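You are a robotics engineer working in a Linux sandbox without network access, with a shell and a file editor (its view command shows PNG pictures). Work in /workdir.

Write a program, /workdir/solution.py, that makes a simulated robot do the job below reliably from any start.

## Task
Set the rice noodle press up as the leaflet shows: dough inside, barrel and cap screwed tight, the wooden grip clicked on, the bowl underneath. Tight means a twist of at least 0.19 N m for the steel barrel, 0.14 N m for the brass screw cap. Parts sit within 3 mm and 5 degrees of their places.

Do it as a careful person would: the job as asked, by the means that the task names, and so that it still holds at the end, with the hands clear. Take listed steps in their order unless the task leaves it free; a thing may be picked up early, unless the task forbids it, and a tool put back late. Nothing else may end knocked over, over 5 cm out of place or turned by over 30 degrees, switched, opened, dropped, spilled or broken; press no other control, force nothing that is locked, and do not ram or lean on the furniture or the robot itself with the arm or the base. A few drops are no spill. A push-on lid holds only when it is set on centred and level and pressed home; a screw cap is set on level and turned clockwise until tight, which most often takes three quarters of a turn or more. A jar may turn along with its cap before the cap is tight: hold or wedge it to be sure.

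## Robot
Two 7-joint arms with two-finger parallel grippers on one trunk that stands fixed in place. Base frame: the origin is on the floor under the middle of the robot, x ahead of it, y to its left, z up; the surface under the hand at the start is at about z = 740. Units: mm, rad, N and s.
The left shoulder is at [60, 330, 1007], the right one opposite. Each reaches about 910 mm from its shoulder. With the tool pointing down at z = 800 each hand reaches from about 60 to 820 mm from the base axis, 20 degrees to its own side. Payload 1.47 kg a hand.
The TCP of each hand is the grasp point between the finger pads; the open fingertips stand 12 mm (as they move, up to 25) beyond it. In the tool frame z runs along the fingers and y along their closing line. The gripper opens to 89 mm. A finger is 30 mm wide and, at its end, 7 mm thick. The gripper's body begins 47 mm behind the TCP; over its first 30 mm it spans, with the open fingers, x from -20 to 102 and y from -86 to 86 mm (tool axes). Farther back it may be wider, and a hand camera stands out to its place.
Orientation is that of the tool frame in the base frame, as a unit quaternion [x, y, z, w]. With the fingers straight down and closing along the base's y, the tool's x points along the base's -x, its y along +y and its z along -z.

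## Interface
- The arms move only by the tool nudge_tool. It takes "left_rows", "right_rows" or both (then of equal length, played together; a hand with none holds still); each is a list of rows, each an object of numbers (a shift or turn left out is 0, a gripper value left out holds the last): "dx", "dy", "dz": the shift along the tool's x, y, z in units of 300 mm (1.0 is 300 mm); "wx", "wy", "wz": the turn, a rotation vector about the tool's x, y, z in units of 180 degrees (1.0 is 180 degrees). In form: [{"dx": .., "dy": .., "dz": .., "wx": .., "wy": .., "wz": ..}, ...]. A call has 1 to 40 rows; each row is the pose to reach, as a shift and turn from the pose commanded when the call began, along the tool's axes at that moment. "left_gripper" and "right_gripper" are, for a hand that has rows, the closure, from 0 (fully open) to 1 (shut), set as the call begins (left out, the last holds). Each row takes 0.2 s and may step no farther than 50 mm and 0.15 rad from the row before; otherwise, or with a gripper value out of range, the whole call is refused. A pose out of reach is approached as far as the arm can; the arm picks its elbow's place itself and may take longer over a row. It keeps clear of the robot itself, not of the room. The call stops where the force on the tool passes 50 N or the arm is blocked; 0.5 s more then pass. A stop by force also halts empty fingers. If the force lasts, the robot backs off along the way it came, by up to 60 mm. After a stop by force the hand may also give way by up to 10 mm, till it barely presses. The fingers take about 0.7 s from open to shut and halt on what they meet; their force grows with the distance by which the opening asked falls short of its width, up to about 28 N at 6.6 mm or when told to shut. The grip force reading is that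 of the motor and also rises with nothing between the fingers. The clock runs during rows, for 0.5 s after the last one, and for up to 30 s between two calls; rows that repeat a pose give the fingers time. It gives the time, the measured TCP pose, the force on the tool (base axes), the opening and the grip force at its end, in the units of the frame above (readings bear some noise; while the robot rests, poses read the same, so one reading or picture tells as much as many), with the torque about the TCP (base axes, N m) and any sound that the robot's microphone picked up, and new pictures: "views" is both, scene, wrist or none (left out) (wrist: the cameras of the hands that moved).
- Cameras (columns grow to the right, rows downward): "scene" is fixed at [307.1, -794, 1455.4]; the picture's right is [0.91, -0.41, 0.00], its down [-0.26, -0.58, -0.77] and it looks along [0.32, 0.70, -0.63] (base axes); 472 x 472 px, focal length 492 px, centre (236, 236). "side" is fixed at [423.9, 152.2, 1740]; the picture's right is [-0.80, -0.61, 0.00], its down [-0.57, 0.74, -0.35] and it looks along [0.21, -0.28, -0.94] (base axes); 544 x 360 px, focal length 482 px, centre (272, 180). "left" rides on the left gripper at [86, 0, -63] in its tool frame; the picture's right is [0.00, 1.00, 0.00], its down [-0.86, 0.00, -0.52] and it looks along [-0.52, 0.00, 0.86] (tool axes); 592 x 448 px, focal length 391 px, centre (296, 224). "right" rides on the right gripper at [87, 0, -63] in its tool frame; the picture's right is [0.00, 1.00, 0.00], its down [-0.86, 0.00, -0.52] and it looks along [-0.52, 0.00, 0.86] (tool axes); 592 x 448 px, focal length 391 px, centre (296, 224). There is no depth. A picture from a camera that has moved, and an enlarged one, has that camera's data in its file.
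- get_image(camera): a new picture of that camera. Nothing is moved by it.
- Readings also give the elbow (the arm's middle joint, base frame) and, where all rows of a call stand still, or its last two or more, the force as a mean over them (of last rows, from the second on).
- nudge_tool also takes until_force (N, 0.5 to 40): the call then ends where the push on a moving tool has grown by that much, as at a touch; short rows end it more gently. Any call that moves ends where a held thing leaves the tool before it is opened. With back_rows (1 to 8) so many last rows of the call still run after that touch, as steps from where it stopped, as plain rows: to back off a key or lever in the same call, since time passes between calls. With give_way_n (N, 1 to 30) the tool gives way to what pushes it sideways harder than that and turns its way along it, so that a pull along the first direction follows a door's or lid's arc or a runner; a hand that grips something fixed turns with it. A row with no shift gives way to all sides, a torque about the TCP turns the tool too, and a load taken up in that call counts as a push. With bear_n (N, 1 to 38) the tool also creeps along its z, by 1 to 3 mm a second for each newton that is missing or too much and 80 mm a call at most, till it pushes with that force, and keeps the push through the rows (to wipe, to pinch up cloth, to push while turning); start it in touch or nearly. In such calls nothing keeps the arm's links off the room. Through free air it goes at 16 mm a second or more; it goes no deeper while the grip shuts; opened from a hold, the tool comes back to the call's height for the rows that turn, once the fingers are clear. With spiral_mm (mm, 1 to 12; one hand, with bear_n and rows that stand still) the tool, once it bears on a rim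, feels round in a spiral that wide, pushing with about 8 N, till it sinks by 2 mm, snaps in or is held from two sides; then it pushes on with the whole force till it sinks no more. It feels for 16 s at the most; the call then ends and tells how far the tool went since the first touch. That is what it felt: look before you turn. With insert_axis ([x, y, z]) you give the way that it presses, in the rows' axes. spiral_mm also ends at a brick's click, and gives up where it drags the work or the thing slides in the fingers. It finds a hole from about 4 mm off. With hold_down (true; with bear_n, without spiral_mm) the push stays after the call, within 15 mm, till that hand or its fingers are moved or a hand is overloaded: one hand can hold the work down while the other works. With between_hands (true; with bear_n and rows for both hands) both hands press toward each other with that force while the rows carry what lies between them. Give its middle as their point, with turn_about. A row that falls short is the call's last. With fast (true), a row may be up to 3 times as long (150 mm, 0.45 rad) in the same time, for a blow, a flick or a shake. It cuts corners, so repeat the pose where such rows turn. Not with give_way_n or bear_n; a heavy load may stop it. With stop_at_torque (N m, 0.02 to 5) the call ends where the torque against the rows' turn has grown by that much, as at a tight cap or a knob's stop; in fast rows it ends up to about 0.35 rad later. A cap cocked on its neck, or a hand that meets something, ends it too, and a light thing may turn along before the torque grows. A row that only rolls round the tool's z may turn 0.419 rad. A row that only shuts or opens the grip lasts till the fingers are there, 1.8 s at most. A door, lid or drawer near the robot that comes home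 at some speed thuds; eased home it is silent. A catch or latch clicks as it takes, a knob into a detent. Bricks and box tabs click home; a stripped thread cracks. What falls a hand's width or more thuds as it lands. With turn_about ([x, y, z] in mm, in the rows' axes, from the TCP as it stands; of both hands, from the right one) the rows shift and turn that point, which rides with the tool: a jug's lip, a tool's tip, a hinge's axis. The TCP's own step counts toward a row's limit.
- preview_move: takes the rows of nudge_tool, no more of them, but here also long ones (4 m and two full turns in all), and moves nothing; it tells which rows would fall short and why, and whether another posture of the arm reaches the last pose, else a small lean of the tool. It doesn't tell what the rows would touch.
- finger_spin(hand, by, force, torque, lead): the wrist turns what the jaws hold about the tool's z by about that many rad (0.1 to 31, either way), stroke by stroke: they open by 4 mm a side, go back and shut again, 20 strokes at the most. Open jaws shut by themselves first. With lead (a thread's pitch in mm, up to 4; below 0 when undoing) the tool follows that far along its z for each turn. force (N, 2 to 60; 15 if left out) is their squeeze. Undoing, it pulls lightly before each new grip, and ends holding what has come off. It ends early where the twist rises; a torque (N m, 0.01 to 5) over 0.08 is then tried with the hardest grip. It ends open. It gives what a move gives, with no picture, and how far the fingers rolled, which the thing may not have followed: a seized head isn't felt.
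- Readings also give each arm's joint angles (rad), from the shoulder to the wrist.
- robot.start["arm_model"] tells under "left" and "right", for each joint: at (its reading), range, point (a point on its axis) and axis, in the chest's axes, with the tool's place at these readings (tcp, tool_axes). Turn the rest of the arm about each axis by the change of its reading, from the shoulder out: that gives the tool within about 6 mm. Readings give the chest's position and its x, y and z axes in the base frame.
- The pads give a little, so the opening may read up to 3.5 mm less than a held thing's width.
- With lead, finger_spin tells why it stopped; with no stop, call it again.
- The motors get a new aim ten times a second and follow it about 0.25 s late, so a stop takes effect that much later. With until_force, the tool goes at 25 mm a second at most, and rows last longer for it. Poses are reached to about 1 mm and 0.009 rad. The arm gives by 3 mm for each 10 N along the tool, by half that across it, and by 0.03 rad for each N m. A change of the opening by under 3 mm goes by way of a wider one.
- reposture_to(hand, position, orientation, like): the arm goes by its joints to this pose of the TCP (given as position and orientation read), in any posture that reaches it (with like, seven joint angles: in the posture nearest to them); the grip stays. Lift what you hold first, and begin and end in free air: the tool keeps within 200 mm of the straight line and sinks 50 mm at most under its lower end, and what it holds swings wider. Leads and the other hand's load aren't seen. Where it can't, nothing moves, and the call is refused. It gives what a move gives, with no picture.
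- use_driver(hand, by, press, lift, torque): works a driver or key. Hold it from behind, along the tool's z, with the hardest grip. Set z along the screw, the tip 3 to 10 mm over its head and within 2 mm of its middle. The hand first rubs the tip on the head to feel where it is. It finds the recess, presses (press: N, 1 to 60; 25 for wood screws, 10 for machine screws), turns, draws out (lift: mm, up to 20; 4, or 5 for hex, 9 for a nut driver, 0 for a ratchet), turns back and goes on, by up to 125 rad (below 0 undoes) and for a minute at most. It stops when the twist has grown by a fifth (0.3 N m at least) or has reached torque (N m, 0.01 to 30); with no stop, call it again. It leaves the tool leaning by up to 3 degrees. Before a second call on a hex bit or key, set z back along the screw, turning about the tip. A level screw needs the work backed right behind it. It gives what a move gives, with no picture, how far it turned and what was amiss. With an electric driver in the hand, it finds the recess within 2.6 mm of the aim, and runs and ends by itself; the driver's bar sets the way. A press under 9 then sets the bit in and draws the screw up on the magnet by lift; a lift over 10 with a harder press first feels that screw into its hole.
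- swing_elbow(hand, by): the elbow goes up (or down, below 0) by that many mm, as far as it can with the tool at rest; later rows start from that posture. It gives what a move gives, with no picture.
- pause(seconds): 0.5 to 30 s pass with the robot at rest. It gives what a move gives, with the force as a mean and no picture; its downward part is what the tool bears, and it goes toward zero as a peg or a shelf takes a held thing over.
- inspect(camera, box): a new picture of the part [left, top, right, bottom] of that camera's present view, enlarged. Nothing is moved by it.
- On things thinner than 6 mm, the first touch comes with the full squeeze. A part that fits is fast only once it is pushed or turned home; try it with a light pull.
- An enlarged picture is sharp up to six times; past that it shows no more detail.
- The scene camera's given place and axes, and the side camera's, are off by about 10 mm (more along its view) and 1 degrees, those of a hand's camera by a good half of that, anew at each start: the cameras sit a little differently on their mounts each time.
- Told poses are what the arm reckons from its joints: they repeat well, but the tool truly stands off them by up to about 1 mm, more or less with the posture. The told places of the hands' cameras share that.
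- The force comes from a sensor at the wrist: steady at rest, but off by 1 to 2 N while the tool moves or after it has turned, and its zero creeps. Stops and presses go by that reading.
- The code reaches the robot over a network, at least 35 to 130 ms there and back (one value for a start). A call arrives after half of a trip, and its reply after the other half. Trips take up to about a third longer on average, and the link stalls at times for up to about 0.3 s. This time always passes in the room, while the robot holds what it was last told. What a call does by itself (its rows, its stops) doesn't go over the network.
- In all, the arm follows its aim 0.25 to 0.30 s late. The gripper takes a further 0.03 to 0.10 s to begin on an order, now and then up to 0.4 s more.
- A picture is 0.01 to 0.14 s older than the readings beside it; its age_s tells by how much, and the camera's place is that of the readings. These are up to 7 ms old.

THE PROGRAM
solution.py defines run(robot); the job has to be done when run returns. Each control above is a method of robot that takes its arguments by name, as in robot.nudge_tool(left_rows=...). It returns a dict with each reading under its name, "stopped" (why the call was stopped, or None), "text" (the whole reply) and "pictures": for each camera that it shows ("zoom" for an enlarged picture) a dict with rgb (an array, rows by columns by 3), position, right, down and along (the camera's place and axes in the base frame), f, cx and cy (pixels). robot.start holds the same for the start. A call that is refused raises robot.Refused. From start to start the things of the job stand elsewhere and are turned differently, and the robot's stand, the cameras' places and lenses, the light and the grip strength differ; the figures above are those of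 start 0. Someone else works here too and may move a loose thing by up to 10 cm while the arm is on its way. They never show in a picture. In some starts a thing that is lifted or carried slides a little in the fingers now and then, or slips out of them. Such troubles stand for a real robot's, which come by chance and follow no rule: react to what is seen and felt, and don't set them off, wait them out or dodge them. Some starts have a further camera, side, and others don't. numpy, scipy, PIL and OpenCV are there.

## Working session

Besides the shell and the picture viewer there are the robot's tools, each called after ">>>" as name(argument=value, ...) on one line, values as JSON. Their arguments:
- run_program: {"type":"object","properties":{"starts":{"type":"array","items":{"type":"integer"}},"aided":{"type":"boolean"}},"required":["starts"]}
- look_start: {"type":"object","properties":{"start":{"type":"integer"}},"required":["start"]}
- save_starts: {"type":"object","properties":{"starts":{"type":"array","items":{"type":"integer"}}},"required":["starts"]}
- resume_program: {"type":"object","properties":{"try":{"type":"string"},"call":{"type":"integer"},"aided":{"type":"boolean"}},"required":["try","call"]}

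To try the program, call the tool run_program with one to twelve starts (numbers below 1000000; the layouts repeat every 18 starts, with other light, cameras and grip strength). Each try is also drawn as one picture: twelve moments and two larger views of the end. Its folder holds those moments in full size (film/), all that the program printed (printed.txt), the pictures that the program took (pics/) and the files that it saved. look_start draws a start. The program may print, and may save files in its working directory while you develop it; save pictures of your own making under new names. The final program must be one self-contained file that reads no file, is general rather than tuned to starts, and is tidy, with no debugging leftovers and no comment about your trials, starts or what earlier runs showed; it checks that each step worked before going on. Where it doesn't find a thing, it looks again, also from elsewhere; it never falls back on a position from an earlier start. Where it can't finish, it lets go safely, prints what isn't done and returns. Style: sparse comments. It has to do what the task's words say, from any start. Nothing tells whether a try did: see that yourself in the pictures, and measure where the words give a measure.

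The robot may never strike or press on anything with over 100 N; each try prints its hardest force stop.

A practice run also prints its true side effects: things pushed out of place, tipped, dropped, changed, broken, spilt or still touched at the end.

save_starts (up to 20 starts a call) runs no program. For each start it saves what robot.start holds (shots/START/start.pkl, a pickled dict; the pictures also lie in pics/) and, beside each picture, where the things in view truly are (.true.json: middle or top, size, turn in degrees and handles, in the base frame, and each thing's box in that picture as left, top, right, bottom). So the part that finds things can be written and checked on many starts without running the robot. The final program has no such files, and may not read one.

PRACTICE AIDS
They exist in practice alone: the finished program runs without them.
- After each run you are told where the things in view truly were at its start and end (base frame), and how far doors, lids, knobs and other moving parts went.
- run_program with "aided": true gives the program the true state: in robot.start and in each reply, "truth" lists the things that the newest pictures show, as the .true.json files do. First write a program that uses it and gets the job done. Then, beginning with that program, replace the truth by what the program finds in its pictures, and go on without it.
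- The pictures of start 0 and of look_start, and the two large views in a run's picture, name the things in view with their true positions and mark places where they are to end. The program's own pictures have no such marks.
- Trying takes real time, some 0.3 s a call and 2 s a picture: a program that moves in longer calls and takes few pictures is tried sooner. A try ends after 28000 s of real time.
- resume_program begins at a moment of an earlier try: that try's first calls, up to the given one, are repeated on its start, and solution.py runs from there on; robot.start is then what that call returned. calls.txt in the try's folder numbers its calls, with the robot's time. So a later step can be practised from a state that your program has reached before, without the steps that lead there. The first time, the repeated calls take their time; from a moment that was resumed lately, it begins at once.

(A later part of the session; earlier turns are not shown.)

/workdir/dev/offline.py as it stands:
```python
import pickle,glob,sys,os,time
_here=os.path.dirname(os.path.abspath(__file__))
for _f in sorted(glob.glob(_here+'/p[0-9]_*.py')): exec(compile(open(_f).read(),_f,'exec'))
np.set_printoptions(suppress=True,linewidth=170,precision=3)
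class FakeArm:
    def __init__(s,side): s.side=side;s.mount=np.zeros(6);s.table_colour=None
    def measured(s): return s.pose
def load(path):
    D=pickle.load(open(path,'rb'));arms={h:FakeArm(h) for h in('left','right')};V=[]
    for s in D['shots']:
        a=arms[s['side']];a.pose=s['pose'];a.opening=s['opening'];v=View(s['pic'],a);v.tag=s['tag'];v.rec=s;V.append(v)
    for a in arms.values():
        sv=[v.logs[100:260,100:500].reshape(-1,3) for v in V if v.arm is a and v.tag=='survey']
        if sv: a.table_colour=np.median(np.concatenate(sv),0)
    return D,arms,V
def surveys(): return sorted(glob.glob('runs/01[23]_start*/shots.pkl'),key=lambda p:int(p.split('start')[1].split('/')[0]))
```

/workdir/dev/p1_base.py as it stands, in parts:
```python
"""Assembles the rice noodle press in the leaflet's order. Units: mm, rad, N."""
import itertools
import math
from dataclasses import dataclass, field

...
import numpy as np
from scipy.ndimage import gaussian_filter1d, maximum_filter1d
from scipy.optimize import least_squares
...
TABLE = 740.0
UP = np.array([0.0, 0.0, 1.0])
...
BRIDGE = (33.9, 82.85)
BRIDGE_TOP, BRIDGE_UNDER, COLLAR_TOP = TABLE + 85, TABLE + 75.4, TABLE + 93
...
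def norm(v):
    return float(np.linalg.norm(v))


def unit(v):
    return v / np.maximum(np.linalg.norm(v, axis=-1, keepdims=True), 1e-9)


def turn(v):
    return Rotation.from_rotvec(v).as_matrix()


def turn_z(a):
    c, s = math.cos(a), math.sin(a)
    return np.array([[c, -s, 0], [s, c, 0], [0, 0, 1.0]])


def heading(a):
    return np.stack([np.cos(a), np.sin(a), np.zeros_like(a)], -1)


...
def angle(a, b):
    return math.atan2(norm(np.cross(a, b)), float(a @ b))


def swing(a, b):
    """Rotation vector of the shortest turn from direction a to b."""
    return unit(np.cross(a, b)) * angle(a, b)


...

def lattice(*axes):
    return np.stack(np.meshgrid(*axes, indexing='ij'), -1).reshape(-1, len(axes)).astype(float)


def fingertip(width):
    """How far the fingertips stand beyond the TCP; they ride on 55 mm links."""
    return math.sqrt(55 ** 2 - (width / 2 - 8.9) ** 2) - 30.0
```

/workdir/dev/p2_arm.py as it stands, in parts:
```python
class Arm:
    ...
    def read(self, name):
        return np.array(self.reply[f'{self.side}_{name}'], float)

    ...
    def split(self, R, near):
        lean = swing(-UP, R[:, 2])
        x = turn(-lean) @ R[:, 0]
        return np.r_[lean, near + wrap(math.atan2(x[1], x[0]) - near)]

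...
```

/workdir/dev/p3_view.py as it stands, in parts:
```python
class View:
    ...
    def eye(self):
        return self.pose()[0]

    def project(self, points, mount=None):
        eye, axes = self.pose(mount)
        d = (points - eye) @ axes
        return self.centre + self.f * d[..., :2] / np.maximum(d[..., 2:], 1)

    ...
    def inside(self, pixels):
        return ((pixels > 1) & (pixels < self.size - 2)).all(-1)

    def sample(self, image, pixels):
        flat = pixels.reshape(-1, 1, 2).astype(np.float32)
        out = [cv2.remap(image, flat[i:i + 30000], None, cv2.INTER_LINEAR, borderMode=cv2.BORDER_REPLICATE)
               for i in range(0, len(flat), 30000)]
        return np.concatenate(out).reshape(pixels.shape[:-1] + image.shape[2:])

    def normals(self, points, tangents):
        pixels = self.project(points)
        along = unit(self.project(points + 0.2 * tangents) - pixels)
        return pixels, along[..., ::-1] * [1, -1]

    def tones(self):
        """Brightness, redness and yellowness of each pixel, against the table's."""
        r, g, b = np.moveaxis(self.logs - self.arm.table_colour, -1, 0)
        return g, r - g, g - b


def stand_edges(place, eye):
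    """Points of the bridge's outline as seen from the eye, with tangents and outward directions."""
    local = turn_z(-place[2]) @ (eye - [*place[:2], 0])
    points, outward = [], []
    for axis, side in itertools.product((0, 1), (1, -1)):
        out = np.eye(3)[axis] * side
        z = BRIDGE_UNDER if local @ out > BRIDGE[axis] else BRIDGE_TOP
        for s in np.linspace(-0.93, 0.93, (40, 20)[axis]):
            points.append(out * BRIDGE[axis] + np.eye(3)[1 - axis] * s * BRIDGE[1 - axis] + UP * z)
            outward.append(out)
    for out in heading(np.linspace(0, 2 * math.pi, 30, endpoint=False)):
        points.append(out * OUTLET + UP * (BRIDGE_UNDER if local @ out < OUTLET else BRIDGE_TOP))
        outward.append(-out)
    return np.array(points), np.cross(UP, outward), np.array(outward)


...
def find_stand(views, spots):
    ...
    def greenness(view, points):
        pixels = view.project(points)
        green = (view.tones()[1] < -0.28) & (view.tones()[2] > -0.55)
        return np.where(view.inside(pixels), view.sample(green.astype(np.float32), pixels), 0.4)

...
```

View /workdir/view/a.png

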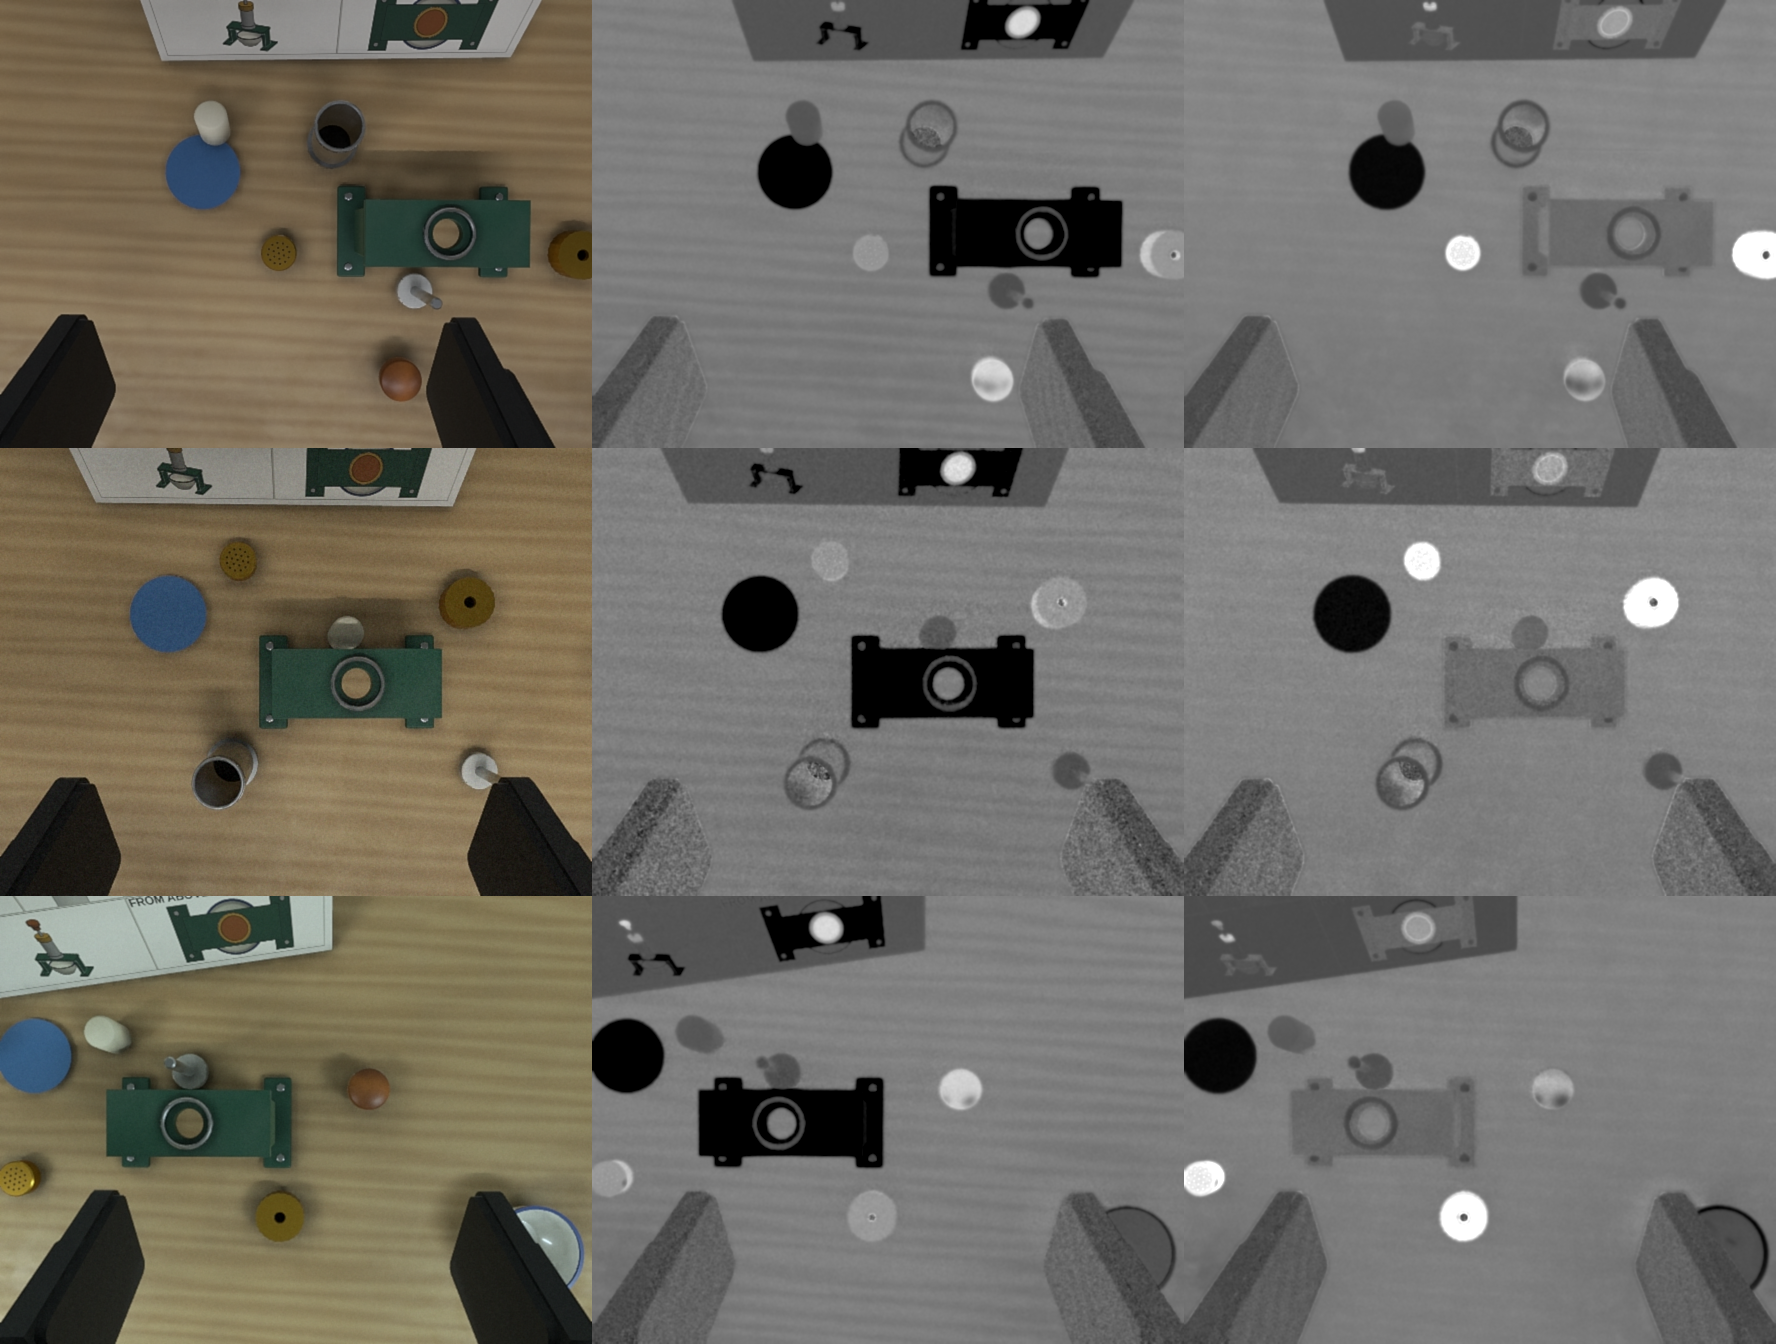

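```bash
cd /workdir; python3 - <<'E'
s=open('dev/p3_view.py').read()
old=s[s.index("    def tones(self):"):s.index("def stand_edges")]
new='''    @functools.cached_property
    def tones(self):
        """Brightness, redness and yellowness of each pixel, against the table's."""
        r, g, b = np.moveaxis(self.logs - self.arm.table_colour, -1, 0)
        return np.dstack([g, r - g, g - b]).astype(np.float32)

    @functools.cached_property
    def skins(self):
        """How much each pixel looks pale, brass, red and blue."""
        light, red, yellow = np.moveaxis(self.tones, -1, 0)
        brass, blue = ramp(yellow, 0.22, 0.45), ramp(yellow, -0.32, -0.52)
        pale = ramp(red + 0.5 * yellow, -0.05, -0.22) * ramp(red, -0.32, -0.22) * (1 - blue) * ramp(light, -1.3, -0.8)
        return np.dstack([pale, brass, ramp(red, 0.06, 0.19) * (1 - brass), blue]).astype(np.float32)

    def sees(self, points):
        """Whether each point is in the picture and not behind a finger or the bridge."""
        clear = self.inside(self.project(points))
        gap, tip = self.opening / 2, fingertip(self.opening)
        blocks = [(*self.tool, (-16, side * (gap + 0.5), -50), (16, side * (gap + 17), tip + 1)) for side in (1, -1)]
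        if self.arm.stand is not None:
            blocks.append((np.r_[self.arm.stand[:2], 0], turn_z(self.arm.stand[2]),
                           (-BRIDGE[0] - 2, -BRIDGE[1] - 2, BRIDGE_UNDER - 2), (BRIDGE[0] + 2, BRIDGE[1] + 2, BRIDGE_TOP)))
        for origin, axes, low, high in blocks:
            start, ray = (points - origin) @ axes, (self.eye - points) @ axes + 1e-9
            a, b = (low - start) / ray, (high - start) / ray
            clear &= np.maximum(np.minimum(a, b).max(-1), 0) > np.minimum(np.maximum(a, b).min(-1), 1)
        return clear


'''
s=s.replace(old,new).replace("(view.tones()[1] < -0.28) & (view.tones()[2] > -0.55)","(view.tones[..., 1] < -0.28) & (view.tones[..., 2] > -0.55)")
open('dev/p3_view.py','w').write(s)
s=open('dev/p1_base.py').read()
s=s.replace("import itertools","import functools\nimport itertools").replace("from dataclasses import dataclass, field","from dataclasses import dataclass, replace")
s=s.replace("def lattice(","def ramp(x, zero, one):\n    return np.clip((x - zero) / (one - zero), 0, 1)\n\n\ndef lattice(")
s=s.replace("import gaussian_filter1d, maximum_filter1d","import gaussian_filter1d, maximum_filter, maximum_filter1d")
open('dev/p1_base.py','w').write(s)
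s=open('dev/offline.py').read()
s=s.replace("s.table_colour=None","s.table_colour=None;s.stand=None")
open('dev/offline.py','w').write(s)
E
cat > dev/p4_things.py <<'E'
PALE, BRASS, RED, BLUE, MIRROR = range(5)


class Shape:
    """A turned part: its section as (radius, height) corners, anticlockwise, and the skin of each face."""

    def __init__(self, section, skins, key):
        self.corners = np.array(section, float)
        self.skins = np.broadcast_to(skins, len(section))
        self.key = key
        self.radius, self.height = self.corners.max(0)
        self.runs = np.roll(self.corners, -1, 0) - self.corners
        self.normals = unit(self.runs[:, ::-1] * [1, -1])
        self.solid = np.zeros((int(self.height * 4) + 9, int(self.radius * 4) + 9), np.uint8)
        cv2.fillPoly(self.solid, [np.int32(self.corners * 4 + [0, 4])], 1)
        self.solid = cv2.erode(self.solid, np.ones((3, 3), np.uint8))

    def contour(self, eye):
        """The edges that an eye in the part's frame sees: points, tangents, ways into the face, skins."""
        around = heading(np.linspace(0, 2 * math.pi, 48, endpoint=False))
        found = []
        for k, (r, z) in enumerate(self.corners):
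            (nr, nz), (dr, dz) = self.normals[k], self.runs[k]
            facing = [(around @ eye - r) * self.normals[j, 0] + (eye[2] - z) * self.normals[j, 1] > 0 for j in (k - 1, k)]
            for j, own, other, way in ((k - 1, *facing, -1), (k, *facing[::-1], 1)):
                edge = own & (~other | (self.skins[k] != self.skins[k - 1]) & (self.skins[j] != MIRROR))
                out = around[edge & (np.arange(48) % (1 if r > 10 else 3) == 0) & (r > 0)]
                into = unit(self.runs[j]) * way
                found.append((out * r + UP * z, np.cross(UP, out), out * into[0] + UP * into[1], self.skins[j]))
            cosine = (r * nr - (eye[2] - z) * nz) / (nr * norm(eye[:2]) + 1e-9)
            if abs(cosine) < 1 and nr > 0 and abs(dz) > 6:
                along = (np.arange(int(abs(dz) / 4)) + 0.5)[:, None] / int(abs(dz) / 4)
                for side in (1, -1):
                    out = heading(math.atan2(eye[1], eye[0]) + side * math.acos(cosine))
                    points = out * (r + dr * along) + UP * (z + dz * along)
                    found.append((points, points * 0 + unit(out * dr + UP * dz), points * 0 - out, self.skins[k]))
        points, tangents, inward = (np.concatenate([f[i] for f in found]) for i in range(3))
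        skins = np.concatenate([np.full(len(f[0]), f[3]) for f in found])
        rays = points[:, None] + unit(eye - points)[:, None] * np.geomspace(1, 110, 40)[:, None]
        rows = np.clip(rays[..., 2] * 4 + 4.5, 0, self.solid.shape[0] - 1).astype(int)
        columns = np.clip(np.hypot(rays[..., 0], rays[..., 1]) * 4 + 0.5, 0, self.solid.shape[1] - 1).astype(int)
        free = ~self.solid[rows, columns].any(1)
        return points[free], tangents[free], inward[free], skins[free]


# key: the skin, inner and outer radius and height of the ring by which a part is first noticed.
SHAPES = {
    'disc': Shape([(0, 0), (19.5, 0), (21, 1.5), (21, 14.5), (19.5, 16), (0, 16)], BRASS, (BRASS, 0, 21, 12)),
    'barrel': Shape([(22, 0), (30, 0), (30, 12), (25, 12), (25, 95), (22, 95)],
                    [PALE, MIRROR, PALE, MIRROR, PALE, MIRROR], (PALE, 21.5, 25.5, 95)),
    'dough': Shape([(0, 0), (15, 0), (18, 3), (18, 42), (15, 45), (0, 45)], PALE, (PALE, 0, 20, 24)),
    'plunger': Shape([(0, 0), (21, 0), (21, 10), (6, 10), (6, 85), (0, 85)],
                     [PALE, PALE, PALE, MIRROR, PALE, MIRROR], (PALE, 0, 21, 8)),
    'cap': Shape([(25, 0), (29, 0), (29, 20), (7, 20), (7, 17), (25, 17)], BRASS, (BRASS, 7, 29, 16)),
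    'grip': Shape([(0, 0), (15, 0), (15, 14), (24, 19), (24, 29), (21, 34), (13, 37.5), (0, 38)], RED, (RED, 0, 24, 25)),
    'bowl': Shape([(0, 0), (27, 0), (44, 20), (49, 30), (51, 44), (53.5, 44), (53.5, 47), (50, 47), (50, 44),
                   (46, 44), (40, 22), (24, 6), (0, 6)], [PALE] * 4 + [BLUE] * 4 + [PALE] * 5, (BLUE, 49, 54, 46)),
    'plate': Shape([(0, 0), (45, 0), (45, 5), (0, 5)], BLUE, (BLUE, 0, 45, 4)),
}


@dataclass
class Thing:
    """A part by the middle of its underside and its axis; score tells how well pictures bear that out."""
    name: str
    foot: np.ndarray
    axis: np.ndarray
    score: float = 0.0

    @property
    def shape(self):
        return SHAPES[self.name]

    @property
    def frame(self):
        return turn(swing(UP, self.axis + [1e-7, 0, 0]))

    @property
    def middle(self):
        return self.at(self.shape.height / 2)

    @property
    def lean(self):
        return angle(UP, self.axis)

    def at(self, height):
        return self.foot + self.axis * height

    def moved(self, twist):
        axis = turn(twist[3:]) @ self.axis
        return replace(self, foot=self.middle + twist[:3] - axis * self.shape.height / 2, axis=axis)


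def shifts(*vectors):
    return [np.r_[v, 0, 0, 0] for v in vectors]


def turns(*vectors):
    return [np.r_[0, 0, 0, v] for v in vectors]


def sliding(reach):
    return shifts([reach, 0, 0], [0, reach, 0])


def evidence(view, thing, twists, blur):
    """Edge strength across each outline point, and how far each twist moves the point there."""
    frame = thing.frame
    points, tangents, inward, skins = thing.shape.contour((view.eye - thing.foot) @ frame)
    points, tangents, inward = thing.foot + points @ frame.T, tangents @ frame.T, inward @ frame.T
    seen = view.sees(points)
    if seen.sum() < 0.3 * len(seen):
        return None
    points, tangents, inward, skins = points[seen], tangents[seen], inward[seen], skins[seen]
    pixels, normal = view.normals(points, tangents)
    normal *= np.sign(((pixels - view.project(points + 0.2 * inward)) * normal).sum(1))[:, None]
    motion = np.array([((view.project(points + 0.01 * (t[:3] + np.cross(t[3:], points - thing.middle))) - pixels)
                        * normal).sum(1) * 200 for t in twists])
    span = int(abs(motion).sum(0).max()) + 12
    track = pixels[:, None] + normal[:, None] * (np.arange(-span, span + 1) / 2)[:, None]
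    own = view.sample(view.skins, track)[np.arange(len(skins)), :, skins % MIRROR] * (skins != MIRROR)[:, None]
    contrast = np.clip(-gaussian_filter1d(own, 2, axis=1, order=1) * 7, 0, 1.2)
    slope = gaussian_filter1d(view.sample(view.tones, track), 1.5, axis=1, order=1) * [1, 3, 2]
    strength = contrast + 0.6 * np.tanh(np.linalg.norm(slope, axis=-1) * 8)
    width = int(np.linalg.norm(motion, axis=0).mean() * blur / 2) * 2 + 1
    return maximum_filter1d(strength, width, axis=1), motion, contrast[skins != MIRROR, span - 2:span + 3].max(1)


def fit(views, thing, twists, levels=5, stiffness=0.01):
    """Moves the thing by up to the twists, coarse to fine, till its outline lies on the pictures' edges."""
    twists = np.array(twists)
    steps = {1: 9, 2: 9, 3: 7}.get(len(twists), 5)
    grid = lattice(*[np.linspace(-1, 1, steps)] * len(twists))
    total = np.zeros(len(twists))
    for level in range(levels + 1):
        size = 0.5 ** level
        found = [e for e in (evidence(v, thing, twists * size, 1.6 / (steps - 1)) for v in views) if e]
        if not found:
            return replace(thing, score=0.0)
        if level < levels:
            merit = 0
            for strength, motion, _ in found:
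                at = grid @ motion + strength.shape[1] // 2
                low, rows = at.astype(int), np.arange(len(strength))
                merit = merit + (strength[rows, low] * (1 + low - at) + strength[rows, low + 1] * (at - low)).sum(1)
            merit = merit / sum(len(e[0]) for e in found) - stiffness * ((total + grid * size) ** 2).sum(1)
            step = grid[merit.argmax()] * size
            total += step
            thing = thing.moved(step @ twists)
    return replace(thing, score=float(np.minimum(np.concatenate([e[2] for e in found]) * 1.5, 1).mean()))


def sightings(views, name, low, high):
    """Spots on the table where a picture shows a ring like the part's key."""
    skin, inner, outer, z = SHAPES[name].key
    xs, ys = np.arange(low[0], high[0], 2.0), np.arange(low[1], high[1], 2.0)
    grid = lattice(xs, ys, [TABLE + z]).reshape(len(xs), len(ys), 3)
    r = np.hypot(*np.meshgrid(*[np.arange(-32, 33) * 2.0] * 2))
    ring = (r >= inner) & (r <= outer)
    rest = ~ring & (r >= inner - 6) & (r <= outer + 6)
    kernel = (ring / ring.sum() - rest / rest.sum()).astype(np.float32)
    spots = []
    for view in views:
        pixels = view.project(grid)
        match = cv2.filter2D(view.sample(view.skins[..., skin].copy(), pixels), -1, kernel) * view.inside(pixels)
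        peaks = (match == maximum_filter(match, 15)) & (match > 0.15)
        spots += zip(match[peaks], grid[peaks] - UP * z)
    chosen = []
    for _, spot in sorted(spots, key=lambda s: -s[0]):
        if all(norm(spot - other) > 20 for other in chosen):
            chosen.append(spot)
    return chosen[:6]
E
cat > /tmp/t3.py <<'E'
exec(open('dev/offline.py').read().replace('__file__',"'dev/offline.py'"))
CAL=pickle.load(open('dev/cal.pkl','rb'))
for path in surveys():
    D,arms,V=load(path);t0=time.time()
    for a in arms.values(): a.mount,a.stand=CAL[path,a.side]
    vs=[v for v in V if v.tag=='survey'];out=[]
    for k in SHAPES:
        t=D['truth'].get(k)
        F=sorted((fit(vs,Thing(k,s,UP),sliding(10),3) for s in sightings(vs,k,(350,-600),(1000,600))),key=lambda t:-t.score)
        if not F: out.append(k+' NONE');continue
        e=norm(F[0].middle[:2]-t['centre'][:2]) if t else -1
        sec=[f.score for f in F if norm(f.foot-F[0].foot)>25]
        out.append('%s %.1f %.2f/%.2f'%(k[:3],e,F[0].score,max(sec+[0])))
    print(path.split('start')[1][:2],' | '.join(out),round(time.time()-t0,1))
E
python3 /tmp/t3.py
```

```text
0/ dis 0.5 1.00/0.40 | bar 1.4 0.93/0.83 | dou 0.8 0.84/0.63 | plu 1.0 0.87/0.36 | cap 1.0 1.00/0.23 | gri 0.4 1.00/0.33 | bow 1.7 0.91/0.00 | pla -1.0 1.00/0.00 2.1
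1/ dis 1.4 1.00/0.41 | bar 0.5 0.84/0.73 | dou 1.8 0.92/0.65 | plu 1.2 0.84/0.31 | cap 0.2 0.98/0.24 | gri 0.2 1.00/0.19 | bow 1.1 0.89/0.00 | pla -1.0 0.84/0.00 2.1
2/ dis 3.2 0.86/0.46 | bar 337.3 0.99/0.94 | dou 286.6 0.77/0.72 | plu 1.2 0.81/0.35 | cap 1.3 1.00/0.24 | gri 1.5 0.96/0.12 | bow 1.2 0.90/0.00 | pla -1.0 0.97/0.00 2.2
3/ dis 0.7 1.00/0.42 | bar 150.7 0.98/0.87 | dou 2.7 0.70/0.63 | plu 0.5 0.84/0.31 | cap 1.2 0.99/0.22 | gri 0.8 0.98/0.08 | bow 1.9 0.95/0.00 | pla -1.0 0.87/0.00 2.0
4/ dis 0.8 1.00/0.47 | bar 1.8 0.95/0.84 | dou 1.0 0.92/0.66 | plu 1.2 0.78/0.40 | cap 1.4 1.00/0.23 | gri 1.1 0.98/0.11 | bow 1.7 0.91/0.00 | pla -1.0 1.00/0.00 1.9
5/ dis 1.8 1.00/0.54 | bar 342.5 0.85/0.84 | dou 1.5 0.98/0.57 | plu 1.4 0.79/0.42 | cap 2.6 0.90/0.24 | gri 0.7 0.96/0.20 | bow 1.0 1.00/0.00 | pla -1.0 1.00/0.00 1.9
6/ dis 1.4 1.00/0.41 | bar 187.7 0.95/0.88 | dou 0.8 0.83/0.70 | plu 1.3 0.86/0.40 | cap 0.8 0.96/0.21 | gri 1.2 1.00/0.08 | bow 0.7 0.94/0.00 | pla -1.0 0.97/0.00 1.8
7/ dis 0.9 1.00/0.42 | bar 0.7 0.90/0.87 | dou 118.7 0.70/0.69 | plu 1.0 0.83/0.61 | cap 0.2 1.00/0.25 | gri 0.5 1.00/0.18 | bow 0.7 0.91/0.00 | pla -1.0 1.00/0.00 2.0
8/ dis 0.4 1.00/0.39 | bar 66.2 0.96/0.94 | dou 1.8 0.66/0.59 | plu 0.4 0.86/0.58 | cap 1.2 1.00/0.23 | gri 0.6 0.99/0.08 | bow 1.9 0.94/0.00 | pla -1.0 1.00/0.00 1.9
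9/ dis 0.4 1.00/0.44 | bar 82.1 0.92/0.88 | dou 0.8 0.86/0.68 | plu 1.4 0.85/0.63 | cap 0.9 0.99/0.28 | gri 0.6 1.00/0.11 | bow 0.9 0.94/0.00 | pla -1.0 0.99/0.00 1.8
10 dis 2.2 1.00/0.41 | bar 165.7 0.92/0.82 | dou 0.8 0.89/0.79 | plu 0.7 0.77/0.34 | cap 1.0 0.98/0.20 | gri 1.8 1.00/0.07 | bow 1.0 0.96/0.00 | pla -1.0 1.00/0.00 1.8
11 dis 1.5 1.00/0.45 | bar 1.0 0.94/0.82 | dou 2.0 0.85/0.51 | plu 0.4 0.81/0.46 | cap 1.5 0.99/0.32 | gri 1.0 1.00/0.22 | bow 0.4 0.98/0.00 | pla -1.0 1.00/0.00 1.8
12 dis 0.4 1.00/0.40 | bar 360.3 1.00/0.97 | dou 1.9 0.82/0.63 | plu 1.0 0.84/0.29 | cap 1.0 0.98/0.26 | gri 1.7 1.00/0.21 | bow 0.5 0.95/0.00 | pla -1.0 0.98/0.00 2.2
13 dis 1.1 1.00/0.42 | bar 0.7 0.94/0.84 | dou 1.2 0.93/0.55 | plu 0.7 0.81/0.36 | cap 0.7 0.99/0.24 | gri 1.1 0.96/0.27 | bow 0.8 0.95/0.00 | pla -1.0 1.00/0.00 2.1
14 dis 0.9 1.00/0.48 | bar 107.8 0.94/0.86 | dou 205.6 0.67/0.60 | plu 1.7 0.85/0.35 | cap 1.3 0.98/0.22 | gri 0.7 0.97/0.10 | bow 0.6 0.96/0.00 | pla -1.0 1.00/0.00 1.9
15 dis 0.5 1.00/0.42 | bar 269.0 0.91/0.85 | dou 350.2 0.62/0.61 | plu 0.4 0.84/0.25 | cap 0.2 1.00/0.22 | gri 0.8 1.00/0.19 | bow 0.6 0.96/0.00 | pla -1.0 0.89/0.00 2.0
16 dis 1.2 1.00/0.41 | bar 142.8 1.00/0.88 | dou 349.1 0.62/0.61 | plu 1.0 0.85/0.36 | cap 1.4 1.00/0.22 | gri 1.1 1.00/0.11 | bow 1.1 0.94/0.00 | pla -1.0 1.00/0.00 2.0
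17 dis 0.7 1.00/0.40 | bar 1.2 0.92/0.89 | dou 0.8 0.77/0.54 | plu 1.0 0.84/0.36 | cap 1.6 0.99/0.22 | gri 0.6 1.00/0.13 | bow 0.9 0.95/0.00 | pla -1.0 1.00/0.00 1.8
```

```bash
cd /workdir; df -h . | tail -1; ls runs/013_start9 runs/013_start9/pics | head -40; head -20 runs/013_start9/calls.txt; cat dev/h1.py | head -120
```

```text
/dev/vda        252G  2.0G   80G   3% /
runs/013_start9:
calls.txt
film
film.png
pics
printed.txt
shots.pkl
solution.py

runs/013_start9/pics:
000_left.json
000_left.png
000_right.json
000_right.png
000_scene.json
000_scene.png
000_side.json
000_side.png
008_left.json
008_left.png
010_left.json
010_left.png
014_right.json
014_right.png
016_right.json
016_right.png
020_left.json
020_left.png
023_left.json
023_left.png
025_left.json
025_left.png
028_left.json
028_left.png
033_right.json
033_right.png
035_right.json
035_right.png
038_right.json
038_right.png
1 4.6 s nudge_tool
2 6.4 s nudge_tool
3 10.9 s nudge_tool
4 12.7 s nudge_tool
5 15.0 s nudge_tool
6 15.1 s get_image
7 17.1 s nudge_tool
8 17.1 s get_image
9 20.1 s nudge_tool
10 22.5 s nudge_tool
11 22.6 s get_image
12 24.7 s nudge_tool
13 24.8 s get_image
14 27.8 s nudge_tool
15 30.9 s nudge_tool
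16 31.0 s get_image
17 33.6 s nudge_tool
18 33.6 s get_image
19 36.4 s nudge_tool
20 36.4 s get_image
C=np.array([650.1,-100.5])
def pick(b,a,n,T,h,w,yaw,tilt,top=960):
    c=np.array(T[n]['centre']);G=np.r_[c[:2],T[n]['foot_top_z'][0]+h];R=ori(yaw,tilt);p=G-R[:,2]*tip(w)
    a.go([*a.p[:2],max(top,a.p[2])],tag=None); a.go([*p[:2],top],yaw,tilt,grip=w+16,tag=None)
    a.go(p+Z*70,hold=1,tag=None);b.shot(a.h,tag='hover '+n)
    a.go(p,step=15,hold=1,tag='down '+n);a.grip(0)
    a.go(p+Z*60,step=20,tag='lift');a.go([*p[:2],top],tag=None)
def over(b,a,n,h,w,z,yaw,tilt,top=960):
    R=ori(yaw,tilt);p=np.r_[C,z+h]-R[:,2]*tip(w)
    a.go([*p[:2],max(top,p[2])],yaw,tilt,tag=None);a.go(p,step=15,hold=1,tag='over');t=b.truth(a.h,'held '+n).get(n);print('   ',t and (t['centre'],t['tilt']));return p
def rep(b,a,n):
    t=b.truth(a.h,'after '+n).get(n);print('   =>',t)
```

```bash
cd /workdir; sed -i 's/ramp(red + 0.5 \* yellow, -0.05, -0.22)/ramp(red + 0.5 * yellow, -0.04, -0.18)/' dev/p3_view.py
cat >> dev/p4_things.py <<'E'


def find_leaflet(views):
    """The two ends of the leaflet's lower edge, or None."""
    xs, ys = np.arange(500, 1100, 3.0), np.arange(-650, 650, 3.0)
    grid = lattice(xs, ys, [TABLE]).reshape(len(xs), len(ys), 3)
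    edge = []
    for view in views:
        seen = view.sees(grid)
        paper = (view.sample(view.skins[..., PALE].copy(), view.project(grid)) > 0.7) & seen
        paper = cv2.morphologyEx(paper.astype(np.uint8), cv2.MORPH_OPEN, np.ones((3, 3), np.uint8))
        _, labels, boxes, _ = cv2.connectedComponentsWithStats(paper)
        for k in np.nonzero(boxes[1:, cv2.CC_STAT_WIDTH] * 3 > 140)[0] + 1:
            columns = np.nonzero((labels == k).any(0))[0]
            rows = (labels == k).argmax(0)[columns]
            edge += list(grid[rows, columns, :2][seen[rows - 3, columns]])
    if len(edge) < 40:
        return None
    edge = np.array(edge)
    lines = []
    for a in np.arange(-0.7, 0.7, 0.01):
        depth = edge @ heading(a)[:2]
        counts, levels = np.histogram(depth, np.arange(depth.min(), depth.max() + 9, 4))
        lines.append((counts.max(), a, levels[counts.argmax()] + 2))
    _, a, level = max(lines)
    edge = edge[abs(edge @ heading(a)[:2] - level) < 5]
    return edge[edge[:, 1].argmin()], edge[edge[:, 1].argmax()]
E
cat > /tmp/t3.py <<'E'
exec(open('dev/offline.py').read().replace('__file__',"'dev/offline.py'"))
CAL=pickle.load(open('dev/cal.pkl','rb'))
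for path in surveys():
    D,arms,V=load(path);t0=time.time()
    for a in arms.values(): a.mount,a.stand=CAL[path,a.side]
    vs=[v for v in V if v.tag=='survey'];out=[];L=find_leaflet(vs);taken=[(a.stand[:2],50)]
    for k in ('plate','bowl','cap','disc','grip','barrel','plunger','dough'):
        t=D['truth'].get(k)
        S=[s for s in sightings(vs,k,(350,-600),(1000,600)) if all(norm(s[:2]-c)>r for c,r in taken)]
        F=[fit(vs,Thing(k,s,UP),sliding(10),3) for s in S]
        if k=='dough':
            F+=[fit(vs,Thing(k,s+UP*18-heading(b)*22,heading(b)),sliding(10)+turns(UP*.4),3) for s in S[:2] for b in np.arange(4)*math.pi/4]
            F=[fit(vs,f,sliding(6)+shifts(UP*6)+turns([.3,0,0],[0,.3,0]),4) for f in sorted(F,key=lambda t:-t.score)[:2]]
        F.sort(key=lambda t:-t.score)
        if k!='plate': taken.append((F[0].foot[:2],F[0].shape.radius+8))
        e=norm(F[0].middle[:2]-t['centre'][:2]) if t else -1
        sec=[f.score for f in F if norm(f.middle-F[0].middle)>25]
        if k=='plate': out.append(str(F[0].foot[:2].round()-a.stand[:2].round()))
        if k in('barrel','plunger','dough'): out.append('%s %.1f %.2f/%.2f'%(k[:3],e,F[0].score,max(sec+[0])))
        if k=='dough': out.append('lean %.0f/%d dz %.1f'%(F[0].lean*57.3,t['tilt'],F[0].middle[2]-t['centre'][2]))
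    print(path.split('start')[1][:2],' | '.join(out),L[0],L[1],round(norm(L[0]-L[1])),round(time.time()-t0,1))
E
python3 /tmp/t3.py
```

```text
0/ [ 34. 241.] | bar 1.4 0.90/0.14 | plu 1.0 0.87/0.38 | dou 0.8 0.88/0.00 | lean 0/0 dz 0.5 [ 878. -260.] [869. 166.] 426 2.8
1/ [103. 202.] | bar 0.1 0.77/0.23 | plu 1.3 0.83/0.30 | dou 0.8 0.97/0.00 | lean 0/0 dz 1.5 [830. -80.] [869. 346.] 428 2.6
2/ [-13. 227.] | bar 1.8 0.92/0.21 | plu 1.2 0.81/0.34 | dou 1.6 1.00/0.00 | lean 92/90 dz 3.0 [ 839. -230.] [815. 196.] 427 2.8
3/ [ 70. 265.] | bar 1.1 0.82/0.18 | plu 0.5 0.84/0.38 | dou 0.6 0.97/0.00 | lean 15/14 dz 2.4 [ 869. -161.] [860. 268.] 429 2.9
4/ [ 81. 211.] | bar 1.8 0.90/0.15 | plu 1.2 0.78/0.41 | dou 1.0 0.97/0.00 | lean 0/0 dz 2.0 [ 854. -293.] [878. 133.] 427 3.2
5/ [ 81. 212.] | bar 2.1 0.80/0.22 | plu 1.4 0.78/0.43 | dou 1.5 1.00/0.00 | lean 0/0 dz 1.2 [ 866. -155.] [806. 271.] 430 2.2
6/ [ 80. 210.] | bar 0.0 0.84/0.21 | plu 1.3 0.86/0.40 | dou 0.8 0.90/0.00 | lean 0/0 dz 2.0 [ 857. -131.] [875. 295.] 426 2.4
7/ [ 81. 209.] | bar 0.7 0.85/0.16 | plu 1.0 0.83/0.64 | dou 2.0 0.74/0.00 | lean 2/0 dz 0.5 [ 815. -293.] [836. 133.] 427 2.6
8/ [ 81. 211.] | bar 0.4 0.91/0.23 | plu 0.4 0.86/0.64 | dou 0.8 0.69/0.00 | lean 2/0 dz 2.0 [827. 148.] [881. 574.] 429 2.1
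9/ [ 80. 210.] | bar 0.8 0.83/0.26 | plu 1.8 0.85/0.63 | dou 1.1 0.95/0.00 | lean 2/0 dz 4.2 [863.  58.] [812. 481.] 426 2.1
10 [ 81. 210.] | bar 1.0 0.78/0.20 | plu 0.7 0.79/0.34 | dou 0.5 0.94/0.00 | lean 0/0 dz 2.4 [863. -80.] [869. 349.] 429 2.5
11 [ 80. 212.] | bar 1.0 0.89/0.16 | plu 0.4 0.80/0.49 | dou 1.0 0.92/0.00 | lean 0/0 dz 4.2 [ 854. -209.] [830. 220.] 430 3.1
12 [ 79. 210.] | bar 1.6 0.92/0.38 | plu 1.0 0.84/0.31 | dou 1.2 0.89/0.00 | lean 0/0 dz 3.5 [ 854. -266.] [836. 160.] 426 2.7
13 [ 81. 211.] | bar 0.7 0.91/0.19 | plu 0.7 0.80/0.37 | dou 1.0 0.97/0.00 | lean 1/0 dz 1.2 [ 869. -194.] [848. 238.] 433 2.9
14 [ 79. 211.] | bar 0.8 0.81/0.15 | plu 1.7 0.84/0.32 | dou 2.4 0.65/0.00 | lean 0/0 dz 0.5 [836. -92.] [839. 337.] 429 2.7
15 [  6. 177.] | bar 0.7 0.81/0.17 | plu 0.4 0.84/0.26 | dou 0.8 0.97/0.00 | lean 15/14 dz 1.0 [ 824. -287.] [830. 139.] 426 2.2
16 [ 81. 210.] | bar 1.5 0.85/0.15 | plu 1.0 0.84/0.41 | dou 1.1 0.72/0.00 | lean 2/0 dz 5.0 [ 860. -161.] [863. 268.] 429 2.4
17 [ 80. 211.] | bar 1.2 0.87/0.28 | plu 1.0 0.85/0.37 | dou 0.5 0.83/0.00 | lean 1/0 dz 2.4 [ 812. -188.] [863. 241.] 432 2.3
```

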